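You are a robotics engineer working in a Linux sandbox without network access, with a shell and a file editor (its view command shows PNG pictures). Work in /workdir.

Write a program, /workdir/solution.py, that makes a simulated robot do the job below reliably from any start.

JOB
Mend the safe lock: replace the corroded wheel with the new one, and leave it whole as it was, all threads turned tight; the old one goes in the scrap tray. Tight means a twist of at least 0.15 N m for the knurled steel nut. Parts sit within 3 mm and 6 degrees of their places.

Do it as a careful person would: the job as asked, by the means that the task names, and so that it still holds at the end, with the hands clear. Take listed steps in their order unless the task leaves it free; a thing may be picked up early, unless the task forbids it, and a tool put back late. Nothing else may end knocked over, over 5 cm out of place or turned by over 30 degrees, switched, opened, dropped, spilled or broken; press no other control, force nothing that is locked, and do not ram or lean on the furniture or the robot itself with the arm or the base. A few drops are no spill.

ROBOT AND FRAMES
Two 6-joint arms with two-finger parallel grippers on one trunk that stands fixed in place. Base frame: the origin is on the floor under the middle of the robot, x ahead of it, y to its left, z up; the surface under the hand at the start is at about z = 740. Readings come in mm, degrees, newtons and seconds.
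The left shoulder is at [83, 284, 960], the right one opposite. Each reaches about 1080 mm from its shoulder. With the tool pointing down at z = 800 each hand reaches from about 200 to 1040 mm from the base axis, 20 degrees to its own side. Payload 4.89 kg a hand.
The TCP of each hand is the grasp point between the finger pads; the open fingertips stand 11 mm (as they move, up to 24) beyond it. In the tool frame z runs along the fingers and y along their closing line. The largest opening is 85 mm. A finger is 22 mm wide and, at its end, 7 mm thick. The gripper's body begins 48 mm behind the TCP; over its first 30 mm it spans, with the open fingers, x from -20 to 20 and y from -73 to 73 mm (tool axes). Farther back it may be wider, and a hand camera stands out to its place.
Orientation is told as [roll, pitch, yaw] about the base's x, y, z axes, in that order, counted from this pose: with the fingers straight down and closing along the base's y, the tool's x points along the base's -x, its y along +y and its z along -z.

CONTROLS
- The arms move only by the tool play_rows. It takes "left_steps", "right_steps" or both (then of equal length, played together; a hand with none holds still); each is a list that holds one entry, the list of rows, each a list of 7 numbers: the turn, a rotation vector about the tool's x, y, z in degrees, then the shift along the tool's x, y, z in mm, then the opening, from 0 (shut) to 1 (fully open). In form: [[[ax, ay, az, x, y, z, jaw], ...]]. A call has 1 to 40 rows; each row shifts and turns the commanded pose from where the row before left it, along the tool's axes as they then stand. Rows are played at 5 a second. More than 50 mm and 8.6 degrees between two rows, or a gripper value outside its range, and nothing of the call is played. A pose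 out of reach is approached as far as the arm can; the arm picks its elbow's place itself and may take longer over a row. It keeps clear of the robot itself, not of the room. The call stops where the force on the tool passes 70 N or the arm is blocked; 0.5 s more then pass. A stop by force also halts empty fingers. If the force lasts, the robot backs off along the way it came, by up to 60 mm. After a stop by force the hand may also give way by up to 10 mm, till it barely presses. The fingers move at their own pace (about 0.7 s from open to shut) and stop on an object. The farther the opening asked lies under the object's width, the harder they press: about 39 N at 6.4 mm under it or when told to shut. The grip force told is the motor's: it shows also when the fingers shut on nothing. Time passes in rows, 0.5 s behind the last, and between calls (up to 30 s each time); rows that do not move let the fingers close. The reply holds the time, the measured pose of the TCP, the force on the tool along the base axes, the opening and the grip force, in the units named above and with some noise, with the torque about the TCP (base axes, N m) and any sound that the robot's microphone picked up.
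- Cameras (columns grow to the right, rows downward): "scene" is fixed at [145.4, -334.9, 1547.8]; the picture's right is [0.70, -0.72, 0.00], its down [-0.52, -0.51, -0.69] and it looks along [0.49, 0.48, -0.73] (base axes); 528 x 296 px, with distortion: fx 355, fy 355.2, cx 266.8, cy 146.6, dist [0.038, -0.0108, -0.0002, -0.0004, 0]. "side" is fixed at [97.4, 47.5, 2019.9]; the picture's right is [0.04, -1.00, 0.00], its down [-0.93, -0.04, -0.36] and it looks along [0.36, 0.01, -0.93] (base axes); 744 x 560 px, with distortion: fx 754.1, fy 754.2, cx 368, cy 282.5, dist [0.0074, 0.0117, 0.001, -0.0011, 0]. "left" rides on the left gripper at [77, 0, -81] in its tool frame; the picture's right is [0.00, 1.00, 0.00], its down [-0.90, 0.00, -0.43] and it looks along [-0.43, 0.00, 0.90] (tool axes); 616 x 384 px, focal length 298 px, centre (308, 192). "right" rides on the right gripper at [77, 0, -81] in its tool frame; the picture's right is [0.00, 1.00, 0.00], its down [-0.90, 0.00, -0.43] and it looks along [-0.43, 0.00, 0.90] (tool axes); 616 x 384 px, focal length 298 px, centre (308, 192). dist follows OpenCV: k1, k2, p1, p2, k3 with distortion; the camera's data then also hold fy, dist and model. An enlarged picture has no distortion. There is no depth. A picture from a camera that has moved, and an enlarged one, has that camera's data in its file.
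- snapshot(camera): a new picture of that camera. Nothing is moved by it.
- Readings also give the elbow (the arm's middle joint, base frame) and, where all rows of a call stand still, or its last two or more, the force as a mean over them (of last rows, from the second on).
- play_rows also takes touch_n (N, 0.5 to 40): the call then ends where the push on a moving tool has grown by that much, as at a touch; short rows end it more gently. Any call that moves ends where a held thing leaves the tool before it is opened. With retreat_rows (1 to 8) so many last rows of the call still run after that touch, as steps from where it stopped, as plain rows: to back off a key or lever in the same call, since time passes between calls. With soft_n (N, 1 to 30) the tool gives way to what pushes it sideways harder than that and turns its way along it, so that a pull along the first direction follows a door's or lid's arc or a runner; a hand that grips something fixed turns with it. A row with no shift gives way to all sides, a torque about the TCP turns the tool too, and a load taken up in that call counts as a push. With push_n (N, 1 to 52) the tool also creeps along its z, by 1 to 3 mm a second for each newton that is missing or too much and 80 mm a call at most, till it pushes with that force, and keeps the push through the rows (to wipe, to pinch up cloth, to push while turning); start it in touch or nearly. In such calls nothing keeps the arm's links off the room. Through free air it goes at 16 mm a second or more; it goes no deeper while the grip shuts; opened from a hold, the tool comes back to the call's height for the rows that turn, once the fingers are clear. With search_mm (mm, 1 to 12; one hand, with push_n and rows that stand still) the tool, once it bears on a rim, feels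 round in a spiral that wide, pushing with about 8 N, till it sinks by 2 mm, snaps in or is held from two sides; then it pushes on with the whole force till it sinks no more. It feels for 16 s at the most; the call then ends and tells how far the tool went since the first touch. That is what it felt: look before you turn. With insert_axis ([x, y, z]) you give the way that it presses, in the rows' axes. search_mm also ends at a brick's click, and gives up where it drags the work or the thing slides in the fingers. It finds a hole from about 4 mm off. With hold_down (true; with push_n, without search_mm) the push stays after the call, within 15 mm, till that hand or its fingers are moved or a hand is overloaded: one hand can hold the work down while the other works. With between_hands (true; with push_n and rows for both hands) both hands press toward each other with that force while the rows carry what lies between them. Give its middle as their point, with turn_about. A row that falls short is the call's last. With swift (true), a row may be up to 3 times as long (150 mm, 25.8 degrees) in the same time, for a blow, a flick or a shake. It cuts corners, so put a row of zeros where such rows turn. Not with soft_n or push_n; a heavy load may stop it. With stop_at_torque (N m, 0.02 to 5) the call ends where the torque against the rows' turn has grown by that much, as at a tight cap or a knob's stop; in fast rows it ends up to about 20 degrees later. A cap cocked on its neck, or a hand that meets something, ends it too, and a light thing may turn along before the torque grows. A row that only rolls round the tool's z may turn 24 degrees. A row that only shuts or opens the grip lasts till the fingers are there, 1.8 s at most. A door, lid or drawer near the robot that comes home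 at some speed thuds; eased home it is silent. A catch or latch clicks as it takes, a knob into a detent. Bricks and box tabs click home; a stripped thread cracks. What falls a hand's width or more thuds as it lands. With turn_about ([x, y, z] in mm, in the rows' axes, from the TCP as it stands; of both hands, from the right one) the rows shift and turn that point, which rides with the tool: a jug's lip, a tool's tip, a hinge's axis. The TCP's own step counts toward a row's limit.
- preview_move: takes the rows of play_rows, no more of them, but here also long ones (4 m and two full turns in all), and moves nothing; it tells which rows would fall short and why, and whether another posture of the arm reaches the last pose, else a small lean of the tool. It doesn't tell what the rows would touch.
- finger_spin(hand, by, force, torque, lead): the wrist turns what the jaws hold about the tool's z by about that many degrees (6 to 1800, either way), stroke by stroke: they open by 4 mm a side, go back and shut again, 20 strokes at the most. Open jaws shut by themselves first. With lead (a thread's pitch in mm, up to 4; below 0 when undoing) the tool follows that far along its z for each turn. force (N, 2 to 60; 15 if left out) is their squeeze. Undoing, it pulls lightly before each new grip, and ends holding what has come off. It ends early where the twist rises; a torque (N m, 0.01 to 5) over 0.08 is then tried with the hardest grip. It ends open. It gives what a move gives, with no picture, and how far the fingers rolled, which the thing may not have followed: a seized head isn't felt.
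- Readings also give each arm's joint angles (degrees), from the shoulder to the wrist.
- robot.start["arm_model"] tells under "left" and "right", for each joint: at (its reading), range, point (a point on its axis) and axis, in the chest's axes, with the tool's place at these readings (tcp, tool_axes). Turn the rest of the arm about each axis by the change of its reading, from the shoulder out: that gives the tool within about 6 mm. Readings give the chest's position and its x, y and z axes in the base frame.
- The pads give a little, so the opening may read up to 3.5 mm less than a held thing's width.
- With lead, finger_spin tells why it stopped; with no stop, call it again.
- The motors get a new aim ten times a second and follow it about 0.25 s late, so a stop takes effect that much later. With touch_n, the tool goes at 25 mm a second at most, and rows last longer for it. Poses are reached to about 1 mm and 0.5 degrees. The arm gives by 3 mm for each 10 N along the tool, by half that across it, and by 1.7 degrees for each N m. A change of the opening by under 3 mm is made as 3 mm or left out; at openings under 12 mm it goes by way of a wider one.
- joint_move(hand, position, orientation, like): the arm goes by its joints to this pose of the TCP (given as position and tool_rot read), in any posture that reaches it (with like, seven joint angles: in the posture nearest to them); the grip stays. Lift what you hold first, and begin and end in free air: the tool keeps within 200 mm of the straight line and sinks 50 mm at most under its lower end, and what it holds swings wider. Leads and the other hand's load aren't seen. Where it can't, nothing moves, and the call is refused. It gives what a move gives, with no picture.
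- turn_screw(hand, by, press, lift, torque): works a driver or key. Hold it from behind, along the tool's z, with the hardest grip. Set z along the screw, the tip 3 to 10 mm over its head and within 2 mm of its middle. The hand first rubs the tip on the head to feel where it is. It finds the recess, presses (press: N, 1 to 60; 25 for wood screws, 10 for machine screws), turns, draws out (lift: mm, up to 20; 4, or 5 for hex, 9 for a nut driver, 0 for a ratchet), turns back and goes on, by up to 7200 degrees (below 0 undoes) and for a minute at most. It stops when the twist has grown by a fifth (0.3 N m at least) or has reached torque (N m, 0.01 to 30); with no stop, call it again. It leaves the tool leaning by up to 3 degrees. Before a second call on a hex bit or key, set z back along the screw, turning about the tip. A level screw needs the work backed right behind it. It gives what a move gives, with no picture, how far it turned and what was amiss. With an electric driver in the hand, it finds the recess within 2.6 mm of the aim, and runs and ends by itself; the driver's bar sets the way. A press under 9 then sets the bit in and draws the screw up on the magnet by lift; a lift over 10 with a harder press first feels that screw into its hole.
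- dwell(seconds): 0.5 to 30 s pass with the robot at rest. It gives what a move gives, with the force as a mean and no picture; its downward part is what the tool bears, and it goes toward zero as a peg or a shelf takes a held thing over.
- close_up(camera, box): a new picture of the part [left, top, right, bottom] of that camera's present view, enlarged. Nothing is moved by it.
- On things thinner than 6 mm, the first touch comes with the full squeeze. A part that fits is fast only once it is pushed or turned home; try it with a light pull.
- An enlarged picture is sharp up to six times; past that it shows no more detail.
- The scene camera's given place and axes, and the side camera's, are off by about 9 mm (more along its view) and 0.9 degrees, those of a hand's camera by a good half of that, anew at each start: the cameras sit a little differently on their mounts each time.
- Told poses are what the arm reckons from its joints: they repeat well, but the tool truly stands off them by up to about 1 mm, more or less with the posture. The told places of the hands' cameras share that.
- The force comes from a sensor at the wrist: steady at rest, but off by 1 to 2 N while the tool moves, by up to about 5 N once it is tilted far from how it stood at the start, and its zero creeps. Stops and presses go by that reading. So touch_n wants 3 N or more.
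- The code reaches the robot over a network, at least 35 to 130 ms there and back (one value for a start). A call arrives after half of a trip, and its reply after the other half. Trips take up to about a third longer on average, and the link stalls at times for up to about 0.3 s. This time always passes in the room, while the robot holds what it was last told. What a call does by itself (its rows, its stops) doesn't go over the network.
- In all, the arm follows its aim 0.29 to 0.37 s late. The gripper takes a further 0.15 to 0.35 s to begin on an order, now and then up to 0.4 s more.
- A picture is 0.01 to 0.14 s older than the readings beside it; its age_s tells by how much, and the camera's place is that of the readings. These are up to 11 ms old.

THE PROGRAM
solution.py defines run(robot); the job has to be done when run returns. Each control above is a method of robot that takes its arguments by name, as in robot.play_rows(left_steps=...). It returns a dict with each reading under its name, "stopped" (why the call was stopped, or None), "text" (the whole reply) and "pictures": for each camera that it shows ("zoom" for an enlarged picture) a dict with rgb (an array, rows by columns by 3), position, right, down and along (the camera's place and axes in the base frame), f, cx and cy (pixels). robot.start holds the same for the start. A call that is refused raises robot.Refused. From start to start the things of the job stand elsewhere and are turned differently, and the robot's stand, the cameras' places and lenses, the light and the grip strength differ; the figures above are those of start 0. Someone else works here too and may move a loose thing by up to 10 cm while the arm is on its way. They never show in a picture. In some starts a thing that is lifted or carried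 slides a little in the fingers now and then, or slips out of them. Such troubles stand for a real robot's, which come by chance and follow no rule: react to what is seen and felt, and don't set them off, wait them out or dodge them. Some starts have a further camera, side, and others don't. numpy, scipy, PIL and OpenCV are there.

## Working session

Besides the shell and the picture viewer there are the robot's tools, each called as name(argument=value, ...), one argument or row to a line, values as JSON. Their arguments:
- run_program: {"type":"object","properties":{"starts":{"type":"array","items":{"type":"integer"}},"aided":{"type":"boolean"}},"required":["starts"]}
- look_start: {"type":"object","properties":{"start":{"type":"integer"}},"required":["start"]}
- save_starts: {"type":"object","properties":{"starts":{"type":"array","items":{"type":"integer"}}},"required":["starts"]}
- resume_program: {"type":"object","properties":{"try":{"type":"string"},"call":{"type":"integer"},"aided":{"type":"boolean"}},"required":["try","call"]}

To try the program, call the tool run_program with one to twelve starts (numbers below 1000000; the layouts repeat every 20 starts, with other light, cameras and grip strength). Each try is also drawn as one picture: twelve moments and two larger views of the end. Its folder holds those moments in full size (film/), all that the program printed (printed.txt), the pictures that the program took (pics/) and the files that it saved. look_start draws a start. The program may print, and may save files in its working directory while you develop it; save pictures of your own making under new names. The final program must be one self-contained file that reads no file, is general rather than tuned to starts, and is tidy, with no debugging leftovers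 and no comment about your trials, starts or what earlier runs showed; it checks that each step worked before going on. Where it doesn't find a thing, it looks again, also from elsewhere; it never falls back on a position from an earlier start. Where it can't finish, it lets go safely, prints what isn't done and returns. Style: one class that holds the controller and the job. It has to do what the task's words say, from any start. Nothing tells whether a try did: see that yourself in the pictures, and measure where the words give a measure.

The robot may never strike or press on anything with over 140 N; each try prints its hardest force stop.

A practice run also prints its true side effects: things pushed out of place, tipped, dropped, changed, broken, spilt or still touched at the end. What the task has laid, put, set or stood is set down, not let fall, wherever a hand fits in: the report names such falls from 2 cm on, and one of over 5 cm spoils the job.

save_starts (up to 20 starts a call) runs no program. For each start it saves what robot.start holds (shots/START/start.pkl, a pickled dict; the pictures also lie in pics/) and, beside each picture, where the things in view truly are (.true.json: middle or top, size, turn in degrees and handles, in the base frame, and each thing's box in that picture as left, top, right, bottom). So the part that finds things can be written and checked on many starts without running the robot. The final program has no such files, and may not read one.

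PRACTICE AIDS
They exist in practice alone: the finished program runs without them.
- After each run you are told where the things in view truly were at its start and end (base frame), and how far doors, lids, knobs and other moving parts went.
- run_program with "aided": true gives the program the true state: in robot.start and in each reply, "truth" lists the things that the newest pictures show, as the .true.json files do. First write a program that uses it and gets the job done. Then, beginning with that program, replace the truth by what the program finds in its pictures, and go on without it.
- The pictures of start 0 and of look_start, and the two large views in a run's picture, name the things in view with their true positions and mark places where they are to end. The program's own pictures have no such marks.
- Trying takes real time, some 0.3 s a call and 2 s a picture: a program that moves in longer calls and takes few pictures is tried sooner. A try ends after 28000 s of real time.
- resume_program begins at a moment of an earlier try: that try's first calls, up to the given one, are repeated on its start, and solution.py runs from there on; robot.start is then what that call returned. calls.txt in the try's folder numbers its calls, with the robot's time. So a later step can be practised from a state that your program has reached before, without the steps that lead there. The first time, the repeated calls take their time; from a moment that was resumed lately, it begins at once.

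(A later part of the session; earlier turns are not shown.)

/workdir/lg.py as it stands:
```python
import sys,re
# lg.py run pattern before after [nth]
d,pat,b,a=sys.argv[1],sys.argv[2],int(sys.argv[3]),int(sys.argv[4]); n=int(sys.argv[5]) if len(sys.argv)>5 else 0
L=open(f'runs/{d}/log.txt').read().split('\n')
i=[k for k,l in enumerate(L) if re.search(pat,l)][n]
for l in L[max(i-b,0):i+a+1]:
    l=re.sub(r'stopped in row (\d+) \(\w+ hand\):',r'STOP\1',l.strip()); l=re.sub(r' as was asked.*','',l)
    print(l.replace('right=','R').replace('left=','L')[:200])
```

```bash
cd /workdir && python lg.py 015_start3 "SETBACK" 3 22 | grep -E "STOP|inspect|SEARCH"; python lg.py 015_start15 "SETBACK" 5 22 | grep -E "STOP|inspect|SEARCH"; for s in 0 1 2 3 5 6 7 9 10 11 15 18; do echo -n "$s: "; awk '/SEARCH/{if(n) printf "%s:%d ", name, n; name=$2; n=0; f=1; delete seen} /^ *(LOCATE|TAKE_OUT|CAL|approach|PICK)/{f=0} f&&/rec #/{if(!($2 in seen)){seen[$2]=1;n++}} END{printf "%s:%d\n", name, n}' runs/015_start$s/log.txt; done; python lg.py 015_start6 "SEARCH new" 0 12;  python lg.py 015_start6 "SEARCH scrap" 14 1
```

```text
c368 R12 t641 [609.4 -110.7 108.1|r-0.2 p0.1 y-2.1] F 0.2 0.1 0.2 Tz -0.01 w 0.0 27.1 STOP4 the held thing left the tool; the commanded
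inspect lock [734.4 -30.5 -0.4|r0.0 p-0.1 y0.3]
inspect cover None err [38.4 18.3 32.5] true tilt 0 yaw 9.0
SEARCH cover [ 609.4 -110.7   64.5]
c337 L13 t610 [553.4 43.1 125.7|r0.4 p0.3 y-0.2] F -0.6 -0.2 -0.9 Tz 0.0 w 0.0 17.3 STOP6 the held thing left the tool; the commanded p
inspect lock [685.0 70.7 -0.7|r0.1 p0.2 y0.2]
inspect cover None err [44.7 25.3 49.7] true tilt 0 yaw -4.0
SEARCH cover [552.7  43.3  81.7]
0: lock:6 new:1 scrap:1
1: lock:6 new:1 scrap:1
2: lock:6 new:13 scrap:1 cover:4
3: lock:6 new:37 scrap:9 cover:4 cover:4
5: lock:6 new:37 scrap:1
6: lock:6 new:37 scrap:61
7: lock:6 new:13 scrap:1
9: lock:6 new:25 scrap:1 cover:4
10: lock:6 new:37 scrap:1 nut:4
11: lock:6 new:1 scrap:61
15: lock:6 new:13 scrap:6 cover:4
18: lock:6 new:1 scrap:1
SEARCH new wheel [735.   19.9   0. ]
c32 L9 t86 [697.9 19.7 302.6|r0.2 p10.0 y0.0] F -1.1 -0.1 0.4 Tz 0.01 w 85.1 0.1
rec #15 new wheel 0.00 None n=4 0.1s
rec #15 new wheel 0.00 None n=4 0.1s
rec #15 new wheel 0.00 None n=64 0.2s
rec #15 new wheel 0.00 None n=64 0.2s
rec #16 new wheel 0.00 None n=4 0.1s
rec #16 new wheel 0.00 None n=4 0.1s
rec #16 new wheel 0.00 None n=64 0.2s
rec #16 new wheel 0.00 None n=64 0.2s
rec #17 new wheel 0.00 None n=4 0.1s
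rec #17 new wheel 0.00 None n=4 0.1s
rec #17 new wheel 0.00 None n=64 0.2s
rec #53 new wheel 0.00 None n=4 0.1s
rec #53 new wheel 0.19 [757.1 -43.0 29.4|r-40.9 p-3.2 y2.7] n=64 0.2s
rec #53 new wheel 0.00 None n=64 0.2s
rec #54 new wheel 0.00 None n=4 0.1s
rec #54 new wheel 0.00 None n=4 0.1s
rec #54 new wheel 0.00 None n=64 0.2s
rec #54 new wheel 0.00 None n=64 0.2s
c80 L16 t146 [507.7 20.1 302.7|r0.0 p10.1 y0.0] F -0.9 -0.1 -0.3 Tz 0.02 w 85.1 0.1
rec #56 new wheel 0.80 [594.2 223.5 15.7|r-0.1 p-0.5 y-0.5] n=4 0.2s
rec #56 new wheel 0.72 [593.9 223.0 20.1|r179.9 p-0.2 y-0.4] n=4 0.1s
rec #56 new wheel 0.80 [594.2 223.5 15.7|r-0.1 p-0.5 y-0.5] n=64 0.2s
rec #56 new wheel 0.72 [593.9 223.0 20.0|r179.9 p-0.2 y-0.4] n=64 0.2s
c83 L16 t151 [593.7 256.7 320.9|r0.1 p5.2 y-90.1] F -0.2 0.3 -0.1 Tz 0.01 w 85.1 0.0
cross new wheel [593.1 221.9 18.4|r-0.8 p0.1 y-0.2] [593.1 221.9 18.4|r-0.8 p0.1 y-0.2] [593.1 222.0 21.9|r179.4 p0.3 y-0.2] [593.1 222.0 21.9|r179.5 p0.3 y-0.2] err [-0.  -1.   1.9] true tilt 0 yaw 0
SEARCH scrap tray [735.   19.9   0. ]
c85 L16 t155 [697.7 20.1 303.2|r-0.3 p9.9 y0.1] F -1.1 0.3 0.5 Tz 0.02 w 85.1 0.0
```

```bash
cd /workdir && ls && ls dev && cat build.sh && wc -l dev/[a-e]_*.py && cat dev/a_geom.py dev/b_shapes.py
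```

```text
build.sh
dev
f.sh
fe.py
lg.py
lib0.py
lk.py
mont.py
mv.py
pics
runs
rv.py
shots
solution.py
st.py
start0
summ.py
tr.py
a_geom.py
aided.py
b_shapes.py
c_vis.py
common.py
d_ctrl.py
e_dev.py
ed.py
final.py
m1.py
mm.py
mounts.pkl
pshapes.py
t1.py
t2.py
t3.py
t4.py
t5.py
t6.py
t7.py
t8.py
v0.py
x_torque.py
cd /workdir/dev
cat a_geom.py > /tmp/s.py; printf '\n' >> /tmp/s.py; cat b_shapes.py >> /tmp/s.py; printf '\n' >> /tmp/s.py; cat c_vis.py d_ctrl.py >> /tmp/s.py
cp /tmp/s.py final.py
cat /tmp/s.py "$@" > ../solution.py
  172 dev/a_geom.py
  143 dev/b_shapes.py
  282 dev/c_vis.py
  754 dev/d_ctrl.py
   77 dev/e_dev.py
 1428 total
"""Mend the safe lock: open it, swap the corroded wheel for the new one, close it again.

Lengths are in mm, angles in degrees; a pose is a 4 x 4 matrix. Things are found by
fitting models of their edges to the pictures of the hand cameras.
"""
from types import SimpleNamespace

import cv2
import numpy as np
from scipy import ndimage, optimize
from scipy.spatial.transform import Rotation

UP = np.array([0.0, 0.0, 1.0])


# ---------------------------------------------------------------- geometry

def frame(place=(0, 0, 0), yaw=0.0, pitch=0.0, roll=0.0):
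    pose = np.eye(4)
    pose[:3, :3] = Rotation.from_euler("xyz", [roll, pitch, yaw], degrees=True).as_matrix()
    pose[:3, 3] = place
    return pose


def twist(step):
    """The pose made of a shift and a rotation vector."""
    pose = np.eye(4)
    pose[:3, :3] = Rotation.from_rotvec(step[3:], degrees=True).as_matrix()
    pose[:3, 3] = step[:3]
    return pose


def step_between(first, second):
    """Shift and rotation vector that lead from one pose to another, in the first's axes."""
    change = np.linalg.inv(first) @ second
    return np.r_[change[:3, 3], Rotation.from_matrix(change[:3, :3]).as_rotvec(degrees=True)]


def between(first, second, pace):
    """Poses on the straight way to the second, at most pace and a row's turn apart."""
    step = step_between(first, second)
    count = 1 + int(max(np.linalg.norm(step[:3]) / pace, np.linalg.norm(step[3:]) / 8.3))
    return [first @ twist(step * (k + 1) / count) for k in range(count)]


def apply(pose, points):
    return np.asarray(points, float) @ pose[:3, :3].T + pose[:3, 3]


def moved_to(pose, place):
    pose = pose.copy()
    pose[:3, 3] = place
    return pose


def raised(pose, height):
    return moved_to(pose, pose[:3, 3] + height * UP)


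def unit(vectors):
    return vectors / np.maximum(np.linalg.norm(vectors, axis=-1, keepdims=True), 1e-9)


def wrapped(angle):
    return (angle + 180.0) % 360.0 - 180.0


def yaw_of(pose):
    """Heading, taken from the y axis, so that it serves for parts and tools alike."""
    return np.degrees(np.arctan2(-pose[0, 1], pose[1, 1]))


def tilt_of(pose):
    return np.degrees(np.arccos(np.clip(pose[2, 2], -1, 1)))


# ---------------------------------------------------------------- edge models

def circle(radius, x=0.0, y=0.0, corners=None, span=(0, 360)):
    count = corners or int(12 + 2.5 * radius)
    angles = np.radians(np.linspace(*span, count, endpoint=span != (0, 360)))
    return np.c_[x + radius * np.cos(angles), y + radius * np.sin(angles)]


def oblong(x0, x1, y0, y1, radius=0.0):
    if not radius:
        return np.array([[x1, y1], [x0, y1], [x0, y0], [x1, y0]], float)
    centres = oblong(x0 + radius, x1 - radius, y0 + radius, y1 - radius)
    return np.vstack([circle(radius, x, y, 4, (90 * k, 90 * k + 90))
                      for k, (x, y) in enumerate(centres)])


def model(points=(), tangents=(), solids=(), rods=()):
    """Edge points with their directions, convex solids that hide them, and round rods."""
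    return SimpleNamespace(points=np.reshape(points, (-1, 3)), solids=list(solids),
                           tangents=np.reshape(tangents, (-1, 3)), rods=list(rods))


def joined(*models):
    return model(np.vstack([m.points for m in models]), np.vstack([m.tangents for m in models]),
                 [s for m in models for s in m.solids], [r for m in models for r in m.rods])


def placed(shape, pose):
    back = np.linalg.inv(pose)
    return model(apply(pose, shape.points), shape.tangents @ pose[:3, :3].T,
                 [planes @ back for planes in shape.solids],
                 [(apply(pose, axis), radius) for axis, radius in shape.rods])


def edge(outline, z, spacing=2.6, closed=True):
    """Edge points along a level outline."""
    corners = np.c_[outline, np.full(len(outline), z)]
    ends = np.roll(corners, -1, axis=0)[:None if closed else -1]
    points, tangents = [], []
    for a, b in zip(corners, ends):
        count = 1 + int(np.linalg.norm(b - a) / spacing)
        points += [a + (b - a) * (k + 0.5) / count for k in range(count)]
        tangents += [unit(b - a)] * count
    return model(points, tangents)


def solid(outline, z0, z1):
    """A convex prism over a counter-clockwise outline, as the planes that bound it."""
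    outline = np.array(outline, float)
    along = unit(np.roll(outline, -1, axis=0) - outline)
    out = np.c_[along[:, 1], -along[:, 0]]
    sides = np.c_[out, np.zeros(len(out)), -(out * outline).sum(1)]
    return model(solids=[np.vstack([sides, [0, 0, 1, -z1], [0, 0, -1, z0]])])


def rod(radius, z0, z1, x=0.0, y=0.0, spacing=2.6):
    """An upright cylinder; its two side edges depend on where it is seen from."""
    heights = np.linspace(z0, z1, 4 + int((z1 - z0) / spacing))[1:-1]
    axis = np.array([[x, y, z] for z in heights])
    return joined(solid(circle(radius, x, y, 20), z0, z1), model(rods=[(axis, radius)]))


def inside(point, solids):
    return any((planes @ [*point, 1]).max() < 0 for planes in solids)


def hidden(points, eye, solids):
    """Which points have a solid between them and the eye."""
    result = np.zeros(len(points), bool)
    for planes in solids:
        here = points @ planes[:, :3].T + planes[:, 3] + 0.3
        there = eye @ planes[:, :3].T + planes[:, 3] + 0.3
        crossing = here / (here - there + 1e-12)
        enter = np.where(here > there, crossing, 0).max(1).clip(0)
        leave = np.where(here <= there, crossing, 1).min(1).clip(None, 1)
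        result |= enter < leave
    return result


def visible_edges(shape, eye, screens=()):
    """The edge points that the eye sees, and the way across each edge as it sees it."""
    points, tangents = [shape.points], [shape.tangents]
    for axis, radius in shape.rods:
        along = unit(axis[-1] - axis[0])
        toward = eye - axis[0] - along * ((eye - axis[0]) @ along)
        share = radius / max(np.linalg.norm(toward), radius)
        side = np.cross(along, unit(toward)) * np.sqrt(1 - share ** 2)
        for sign in (1, -1):
            points.append(axis + radius * (share * unit(toward) + sign * side))
            tangents.append(np.tile(along, (len(axis), 1)))
    points = np.vstack(points)
    across = np.cross(unit(points - eye), np.vstack(tangents))
    keep = np.linalg.norm(across, axis=1) > 0.25
    keep &= ~hidden(points, eye, [*shape.solids, *screens])
    return points[keep], unit(across[keep])


# ---------------------------------------------------------------- the things of the job
# Each has its origin in its underside. The lock's bolt points along -y.

STUDS = ((-27, -42), (27, 42))
POST = (0, 14)
PINS = (16, -32)
WHEEL_NOTCH = ((25.8, -2.95), (19.5, -2.95), (19.5, 2.95), (25.8, 2.95))
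CAM_NOTCH = ((24.8, -7.8), (19.1, -3.1), (19.1, 2.0), (25.9, 2.0))
KNOB_TOP = 76.0
TRAY_FLOOR = 3.5
TINTS = {(170, 170, 165): "steel", (235, 222, 195): "steel", (200, 158, 65): "brass",
         (255, 235, 155): "brass", (120, 84, 64): "rust", (50, 85, 170): "blue",
         (210, 60, 52): "red"}


def lock_shape():
    pieces = [edge(oblong(-47.6, 47.6, -64.6, 64.6, 5), 11.7),
              edge(oblong(-48, 48, -65, 65, 5), 0.4), solid(oblong(-48, 48, -65, 65, 5), 0, 11.9),
              rod(5, 15, 51, *POST), edge(circle(3.3, *POST, 20), 55)]
    for outline, top in ((oblong(-33.4, 33.4, -48.4, 48.4), 15), (oblong(-11, 11, -62, -20), 26.3),
                         (oblong(10, 22, -44, -20), 45.6)):
        pieces += [edge(outline, top), solid(outline, 12, top)]
    for stud in STUDS:
        pieces += [rod(4.5, 15, 58, *stud), edge(circle(4.5, *stud, 12), 59.5),
                   rod(3, 59, 68, *stud), edge(circle(2.1, *stud, 16), 71)]
    for y in (PINS[1] - 6, PINS[1] + 6):
        pieces += [rod(2, 46, 54, PINS[0], y, 1.3), edge(circle(1.1, PINS[0], y, 10), 56.8)]
    return joined(*pieces)


def cover_shape():
    wall = oblong(-37.85, 37.85, -52.85, 52.85, 3)
    return joined(edge(wall, 49.6), edge(wall, 0), solid(wall, 0, 49.8), rod(12, 50, 62.7),
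                  *[edge(circle(radius), z) for radius, z in ((12, 50), (12, 62.7), (11, 64))],
                  *[edge(circle(3.7, *stud), 50) for stud in STUDS])


def nut_shape():
    rings = ((10.52, 13), (3.8, 13), (10.88, 4), (6.3, 0), (3.6, 0))
    return joined(*[edge(circle(radius), z) for radius, z in rings], rod(6.3, 0, 3.5),
                  rod(11, 4, 12.4, spacing=1.3), solid(circle(10.4, corners=12), 12, 13))


def notch_shape(corners):
    return joined(*[edge(np.array(corners), z, 1.1, False) for z in (0.15, 3.35)],
                  solid(circle(26, corners=24), 0, 3.5))


def wheel_shape(notch):
    last, first = (np.degrees(np.arctan2(y, x)) for x, y in (notch[0], notch[-1]))
    rim = circle(25.95, span=(first, 360 + last))
    rings = ((12.93, 8.8), (13, 3.5), (5.45, 8.9), (5.45, 0.1))
    return joined(*[edge(rim, z, closed=False) for z in (0.2, 3.3)], notch_shape(notch),
                  *[edge(circle(radius), z) for radius, z in rings], rod(13, 3.5, 9))


def arm_shape():
    outline = np.array([[4.5, -13], [6.1, -11.4], [6.1, 38.8], [5.1, 39.8], [-0.45, 39.8],
                        [-1.45, 38.8], [-1.45, 33.1], [-6.9, 30.8], [-6.9, 25.8], [-1.45, 22.7],
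                        [-1.45, 12.8], [-4.3, 12.8], [-5.9, 11.2], [-5.9, -11.4], [-4.3, -13]])
    outline -= [0.1, 0]
    return joined(edge(outline, 7.7, 1.6), edge(outline, 0.25, 1.6),
                  *[edge(circle(2.35, 0, y), z) for y in (-6, 6) for z in (0.2, 7.8)],
                  solid(oblong(-6, 6, -13, 12.8, 2), 0, 7.9), solid(outline[6:10], 0, 7.9),
                  solid(oblong(-1.55, 6, 10, 39.8), 0, 7.9))


def tray_shape():
    outside = oblong(-59.8, 59.8, -49.9, 49.9, 10)
    walls = ((57, 60, -44, 44), (-60, -57, -44, 44), (-54, 54, 47, 50), (-54, 54, -50, -47))
    return joined(edge(outside, 23.3), edge(oblong(-57, 57, -47, 47, 8), 23.7, 5),
                  edge(outside, 1.5, 5), solid(outside, 0, TRAY_FLOOR),
                  *[solid(oblong(*wall), 0, 23.3) for wall in walls])


def finger_length(opening):
    """How far the fingertips stand beyond the TCP."""
    return np.interp(opening, [0, 24.5, 40.3, 56.5, 70.6, 85], [24.2, 24.2, 22.7, 19.9, 16.2, 11])


def gripper_shape(opening):
    """The hand, with z from the TCP toward the wrist and the camera on the -x side."""
    tip, gap = -finger_length(opening), opening / 2
    finger = joined(solid(oblong(-12, 12, gap - 0.3, gap + 8.5), tip - 1, tip + 38),
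                    solid(oblong(-9, 9, gap + 7, gap + 17), tip + 7, tip + 45),
                    solid(oblong(-15, 15, gap + 1, gap + 26), tip + 36, 60))
    return joined(finger, placed(finger, frame(yaw=180)), solid(oblong(-21, 21, -73, 73), 40, 80))


def hand_shape(opening):
    return joined(gripper_shape(opening), solid(oblong(-102, -55, -24, 24), 68, 115),
                  solid(circle(42, corners=8), 75, 170), solid(circle(62, corners=8), 170, 305))


def new_thing(name, shape, period=360, tint=None, patch=None, notch=None, seat=None, **more):
    """A thing to be found; it counts as seen where its likeness is over sure.

    Period is the turn after which it looks the same; patch holds points that show its tint.
    """
    middle = (shape.points.min(0) + shape.points.max(0)) / 2
    radius = np.linalg.norm((shape.points - middle)[:, :2], axis=1).max()
    return SimpleNamespace(name=name, shape=shape, period=period, tint=tint, patch=patch,
                           notch=notch, seat=seat, middle=middle, radius=radius, pose=None,
                           seated=False, sure=0.4 if seat is None else 0.5, **more)


def new_tray():
    return new_thing("scrap tray", tray_shape(), period=180, tint="red",
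                     patch=edge(oblong(-48, 48, -38, 38), 15).points)


def new_part(name, shape, seat, grip, width, rise, pinch, threaded=False, **more):
    """A part of the lock.

    It comes free when lifted from its seat by rise. The hand takes it from the top at the
    pose grip, where it is width wide. To be turned over it is taken at pinch: a point and
    the width there.
    """
    return new_thing(name, shape, seat=frame(seat), grip=grip, width=width, rise=rise,
                     pinch=pinch, threaded=threaded, misses=0, **more)


def new_nut(stud):
    return new_part("nut", nut_shape(), [*stud, 62], frame([0, 0, 26.5]), 22, 10,
                    ([0, 0, 8.5], 22), period=0, threaded=True)


def new_cover():
    return new_part("cover", cover_shape(), [0, 0, 12], frame([0, 0, 76]), 24, 60,
                    ([0, 0, 63], 24), period=180)


def new_arm():
    return new_part("drop arm", arm_shape(), [*PINS, 45.6], frame([0, 0, 25.7], -90), 12, 12,
                    ([2, 13.4, 4], 53), tint="blue",
                    patch=edge(oblong(1, 3, 10, 36), 4).points)


def new_wheel(name, level, tint="brass", notch=WHEEL_NOTCH):
    return new_part(name, wheel_shape(notch), [*POST, 15 + 9 * level], frame([0, 0, 28.2]), 26,
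                    41 - 9 * level, ([0, 0, 1.75], 52), tint=tint, notch=notch_shape(notch),
                    patch=edge(circle(22), 1.75).points)
```

```bash
cd /workdir && cat dev/c_vis.py
```

```text
# ---------------------------------------------------------------- pictures

def make_view(picture, mount, table, screens=()):
    """A picture, its camera's pose corrected for the mount, and the solids that block it."""
    told = np.eye(4)
    axes = np.column_stack([picture[key] for key in ("right", "down", "along")])
    told[:3, :3] = Rotation.from_matrix(axes).as_matrix()
    told[:3, 3] = picture["position"] - table * UP
    rgb = np.asarray(picture["rgb"], np.float32)
    return SimpleNamespace(rgb=rgb, told=told, pose=told @ mount, focal=picture["f"],
                           centre=np.array([picture["cx"], picture["cy"]]) - 0.5,
                           screens=list(screens), slopes={})


def project(view, points):
    local = (points - view.pose[:3, 3]) @ view.pose[:3, :3]
    return view.focal * local[..., :2] / np.maximum(local[..., 2:], 1.0) + view.centre


def in_picture(view, points, border=2):
    pixels = project(view, points)
    size = np.array(view.rgb.shape[1::-1])
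    return ((pixels >= border) & (pixels <= size - 1 - border)).all(-1)


def box_around(view, points, margin=14.0):
    """The part of the picture, of its own proportions, that holds these points."""
    size = np.array(view.rgb.shape[1::-1])
    pixels = project(view, points)
    margin *= view.focal / np.linalg.norm(points.mean(0) - view.pose[:3, 3])
    span = size * np.clip(((np.ptp(pixels, axis=0) + 2 * margin) / size).max(), 1 / 6, 0.98)
    corner = np.clip((pixels.min(0) + pixels.max(0) - span) / 2, 0, size - span)
    return [int(value) for value in (*corner, *(corner + span))]


def sample(image, pixels):
    pixels = pixels.astype(np.float32)
    return cv2.remap(image, pixels[..., 0], pixels[..., 1], cv2.INTER_LINEAR,
                     borderMode=cv2.BORDER_REPLICATE)


def gradients(rgb, blur):
    """Colour gradients along columns and rows, and the size of those that are mere grain."""
    image = cv2.GaussianBlur(np.log(rgb + 40), (0, 0), blur)
    gx, gy = (cv2.Sobel(image, cv2.CV_32F, *way, scale=blur / 8) for way in ((1, 0), (0, 1)))
    size = np.sqrt((gx ** 2 + gy ** 2).sum(-1))[::3, ::3]
    return gx, gy, 2 * np.median(size) + 0.006


def edge_offsets(view, shape, reach):
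    """For each visible model edge point: how far off the picture's edge is, and how clear."""
    eye = view.pose[:3, 3]
    points, across = visible_edges(shape, eye, view.screens)
    keep = in_picture(view, points)
    points, across = points[keep], across[keep]
    if len(points) == 0:
        return points, across, np.zeros(0), np.zeros(0)
    pixel = np.median((points - eye) @ view.pose[:3, 2]) / view.focal
    reach = max(reach, 1.1 * pixel)
    blur = 1.0 if reach < 5 * pixel else 2.0
    if blur not in view.slopes:
        view.slopes[blur] = gradients(view.rgb, blur)
    gx, gy, grain = view.slopes[blur]
    count = int(np.clip(2.5 * reach / (0.6 * blur * pixel), 4, 40))
    offsets = np.linspace(-2.5 * reach, 2.5 * reach, 2 * count + 1)
    pixels = project(view, points[:, None] + offsets[:, None] * across[:, None])
    nx, ny = unit(pixels[:, -1] - pixels[:, 0]).T[:, :, None, None]
    gx, gy = sample(gx, pixels), sample(gy, pixels)
    slope = np.sqrt(((gx * nx + gy * ny) ** 2).sum(-1))
    askew = ((gx * ny - gy * nx) ** 2).sum(-1)[:, 1:-1]
    before, peak, after = slope[:, :-2], slope[:, 1:-1], slope[:, 2:]
    fraction = 0.5 * (after - before) / np.maximum(2 * peak - before - after, 1e-9)
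    where = offsets[1:-1] + np.clip(fraction, -0.5, 0.5) * (offsets[1] - offsets[0])
    clear = ((peak >= before) & (peak > after)) * peak ** 2 / (peak ** 2 + 6 * askew + grain ** 2)
    clear = clear * np.exp(-0.5 * (where / reach) ** 2)
    vote = clear ** 2 * np.sqrt(peak)
    return points, across, (vote * where).sum(1) / (vote.sum(1) + 1e-12), clear.max(1)


def leverage(points, across, pose):
    """How far each edge point moves across its edge for a small step in the pose's axes."""
    arms = np.radians(np.cross(points - pose[:3, 3], across))
    return np.c_[across @ pose[:3, :3], arms @ pose[:3, :3]]


def likeness(view, shape, pose, least=0.25, reach=0.35):
    """How well the picture confirms the model's visible edges; least of them should show."""
    clear = edge_offsets(view, placed(shape, pose), reach)[3]
    return clear.sum() / max(len(clear), least * len(shape.points))


def fit(views, shape, pose, slack, axes=None, doubt=2.0):
    """Refine a pose. Slack tells how freely it may shift along and turn about the axes."""
    axes = np.eye(4) if axes is None else axes
    slack = np.array(slack, float)
    total = np.zeros(6)
    middle = shape.points.mean(0)
    for reach in np.geomspace(doubt, 0.22, 6 + int(2 * doubt)):
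        here = placed(shape, pose)
        found = [edge_offsets(view, here, reach) for view in views]
        points, across, offset, clear = (np.concatenate(column) for column in zip(*found))
        pivot = moved_to(axes, apply(pose, middle))
        rows = leverage(points, across, pivot) * slack
        weighted = rows.T * clear / (2 * reach) ** 2
        step = np.linalg.solve(weighted @ rows + np.eye(6), weighted @ offset - total)
        total += step
        pose = pivot @ twist(step * slack) @ np.linalg.inv(pivot) @ pose
    return pose


def fit_mount(views, shape, poses):
    """The camera's mount error and the level pose of a thing that it saw from several sides."""
    marks = []
    for view, pose in zip(views, poses):
        points, across, offset, clear = edge_offsets(view, placed(shape, pose), 0.3)
        back = np.linalg.inv(view.pose)
        marks.append((apply(np.linalg.inv(pose), points), across @ back[:3, :3].T,
                      apply(back, points + offset[:, None] * across), clear))
    start = np.r_[np.zeros(6), poses[0][:3, 3], yaw_of(poses[0])]

    def misfit(x):
        pose = frame(x[6:9], x[9])
        result = [x[:6] / [8, 8, 8, 1, 1, 1]]
        for view, (points, across, seen, clear) in zip(views, marks):
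            local = apply(np.linalg.inv(view.told @ twist(x[:6])) @ pose, points)
            result.append(((local - seen) * across).sum(1) * clear)
        return np.concatenate(result)

    best = optimize.least_squares(misfit, start).x
    return twist(best[:6]), frame(best[6:9], best[9])


def top_view(view, centre, half, height, cell):
    """The picture laid onto a level plane: its colours, where they are valid, and the places."""
    ticks = np.arange(-int(half / cell), int(half / cell) + 1) * cell
    x, y = np.meshgrid(centre[0] + ticks, centre[1] + ticks)
    places = np.dstack([x, y, np.full_like(x, height)])
    pixels = cell * view.focal / np.linalg.norm(np.r_[centre[:2], height] - view.pose[:3, 3])
    colours = sample(cv2.GaussianBlur(view.rgb, (0, 0), 0.1 + 0.35 * pixels),
                     project(view, places))
    sparse = places[::4, ::4]
    covered = hidden(sparse.reshape(-1, 3), view.pose[:3, 3], view.screens)
    covered = np.kron(covered.reshape(sparse.shape[:2]), np.ones((4, 4), bool))
    return colours, in_picture(view, places) & ~covered[:len(x), :len(x)], places


def best_first(scored):
    return [pose for _, pose in sorted(scored, key=lambda entry: -entry[0])]


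def candidates(view, shape, guesses, radius, cell, known=None):
    """Slide the model sideways from each guess, past known edges; the best poses come first."""
    eye = view.pose[:3, 3]
    centre = np.mean([apply(guess, shape.points.mean(0)) for guess in guesses], axis=0)

    def outline(model):
        points, across = visible_edges(model, eye)
        rays = points - eye
        flat = eye[:2] + rays[:, :2] * (centre[2] - eye[2]) / rays[:, 2:] - centre[:2]
        return np.round(flat / cell).astype(int), unit(across[:, :2])

    outlines = [outline(placed(shape, guess)) for guess in guesses]
    play = int(radius / cell) + 1
    extent = min(max(np.abs(cells).max() for cells, _ in outlines), int(130 / cell))
    colours, valid, _ = top_view(view, centre, (extent + play + 0.5) * cell, centre[2], cell)
    if known:
        cells = outline(known)[0]
        column, row = (cells[np.abs(cells).max(1) <= extent + play] + extent + play).T
        valid[row, column] = False
        valid = ndimage.minimum_filter(valid, 3)
    gx, gy, grain = gradients(colours, 0.7)
    xx, yy, xy = (gx * gx).sum(-1), (gy * gy).sum(-1), (gx * gy).sum(-1)
    scale = valid / (xx + yy + (grain + 0.004) ** 2)
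    field = np.dstack([(xx - yy) * scale, 2 * xy * scale]).astype(np.float32)
    found = []
    for guess, (cells, normals) in zip(guesses, outlines):
        keep = (np.abs(cells) <= extent).all(1)
        (column, row), (nx, ny) = (cells[keep] + extent).T, normals[keep].T
        stencil = np.zeros((2 * extent + 1, 2 * extent + 1, 2), np.float32)
        np.add.at(stencil, (row, column), np.c_[nx * nx - ny * ny, 2 * nx * ny])
        match = cv2.matchTemplate(field, stencil, cv2.TM_CCORR) / len(cells)
        _, best, _, spot = cv2.minMaxLoc(match)
        found.append((best, frame([*((np.array(spot) - play) * cell), 0]) @ guess))
    return best_first(found)


def tint_of(view, patch, pose):
    """The name of the colour that the picture shows at these points of a thing."""
    points = apply(pose, patch)
    points = points[in_picture(view, points) & ~hidden(points, view.pose[:3, 3], view.screens)]
    if len(points) == 0:
        return None
    colour = unit(np.median(sample(view.rgb, project(view, points)[None])[0], axis=0))
    return TINTS[max(TINTS, key=lambda tint: unit(np.array(tint)) @ colour)]


def turned_to_notch(view, notch, pose):
    """Spin a wheel's pose till its notch meets the picture's, if that shows clearly."""
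    spins = np.arange(-180, 180, 3)
    scores = [likeness(view, notch, pose @ frame(yaw=spin), 0.5, 0.6) for spin in spins]
    scores += 0.15 * (np.abs(spins) < 10)
    return pose @ frame(yaw=spins[scores.argmax()] if scores.max() > 0.55 else 0)


def recognise(view, thing, guesses, radius, slack, axes=None, known=None, least=0.25):
    """The thing's likeness and pose, within the radius of one of the guessed poses.

    Where it is sought among known things, it must show its tint and not lie inside them.
    """
    cell = np.clip(thing.radius / 22, 0.9, 2)
    poses = candidates(view, thing.shape, guesses, radius, cell, known)[:3 + len(guesses) // 100]
    poses = [fit([view], thing.shape, pose, slack, axes, 1.5 + thing.radius / 30) for pose in poses]
    if known:
        poses = [pose for pose in poses if not inside(apply(pose, thing.middle), known.solids)
                 and (not thing.tint or tint_of(view, thing.patch, pose) == thing.tint)]
    if not poses:
        return 0.0, None
    pose = max(poses, key=lambda pose: likeness(view, thing.shape, pose, least))
    if thing.notch:
        pose = fit([view], thing.shape, turned_to_notch(view, thing.notch, pose), slack, axes, 0.7)
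    return likeness(view, thing.shape, pose, least), pose


def clutter(view, centre):
    """Places on the table, which of them the picture shows bare, and which taken."""
    colours, valid, places = top_view(view, centre, 420, 0, 3.0)
    gx, gy, _ = gradients(colours, 0.7)
    hues = unit(cv2.GaussianBlur(colours, (0, 0), 1))
    strange = np.linalg.norm(hues - np.median(hues[valid], axis=0), axis=-1) > 0.08
    taken = strange | ((gx ** 2 + gy ** 2).sum(-1) > 0.06 ** 2)
    return places, valid & ~taken, ndimage.binary_erosion(valid, iterations=6) & taken


def spins_of(thing, step):
    return range(0, thing.period, step) if thing.period and not thing.notch else [0]


def hiding_places(thing, view, centre, near, known):
    """Spots worth a closer look: the best match, small things, then whatever is near."""
    guesses = [frame(centre + height * UP, spin)
               for spin in spins_of(thing, 6) for height in (0, 17)]
    eye = view.pose[:3, 3]
    best = apply(candidates(view, thing.shape, guesses, 330, 2.0, known)[0], thing.middle)
    spots = [eye + (best - eye) * eye[2] / (eye[2] - best[2])]
    places, _, taken = clutter(view, centre)
    labels = ndimage.label(ndimage.binary_dilation(taken))[0][taken]
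    area = 9 * np.bincount(labels)[labels]
    places = places[taken]
    odd_size = (area < thing.radius ** 2) | (area > 5 * (thing.radius + 10) ** 2)
    places = places[np.argsort(np.linalg.norm(places - near, axis=1) + 200 * odd_size)]
    while len(places) and len(spots) < 12:
        spots.append(places[np.abs(places - places[0]).max(1) < 40].mean(0))
        places = places[np.abs(places - spots[-1]).max(1) > 42]
    return spots


def ways_to_lie(thing, tumbled):
    """Groups of turns in which a thing may lie: upright, overturned, on its side, or leaning."""
    upright = [frame(yaw=spin) for spin in spins_of(thing, 6)]
    if thing.seat is None:
        return [upright]
    groups = [upright, [turn @ frame(pitch=180) for turn in upright]]
    if not thing.notch:
        groups.append([frame(yaw=yaw, pitch=pitch) for yaw in range(0, 360, 10)
                       for pitch in ((-90, 90) if thing.period else (90,))])
    if tumbled or thing.notch:
        groups += [[frame(yaw=yaw, pitch=tilt) @ frame(yaw=spin - yaw) for tilt in tilts
                    for spin in spins_of(thing, 15) for yaw in range(0, 360, 45)]
                   for tilts in ((20, 45), (135, 160))]
    return groups


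def along_sight(thing, turns, spot, eye):
    """Poses of a thing, turned in these ways, on the line of sight to a spot of the table."""
    poses = []
    for turn in turns:
        turn = turn @ frame(-thing.middle)
        lowest = apply(turn, thing.shape.points)[:, 2].min()
        poses += [frame(spot + (eye - spot) * (height - lowest) / eye[2]) @ turn
                  for height in ((-8, 0, 8) if thing.seat is None else (0, 17, 40, 62))]
    return poses
```

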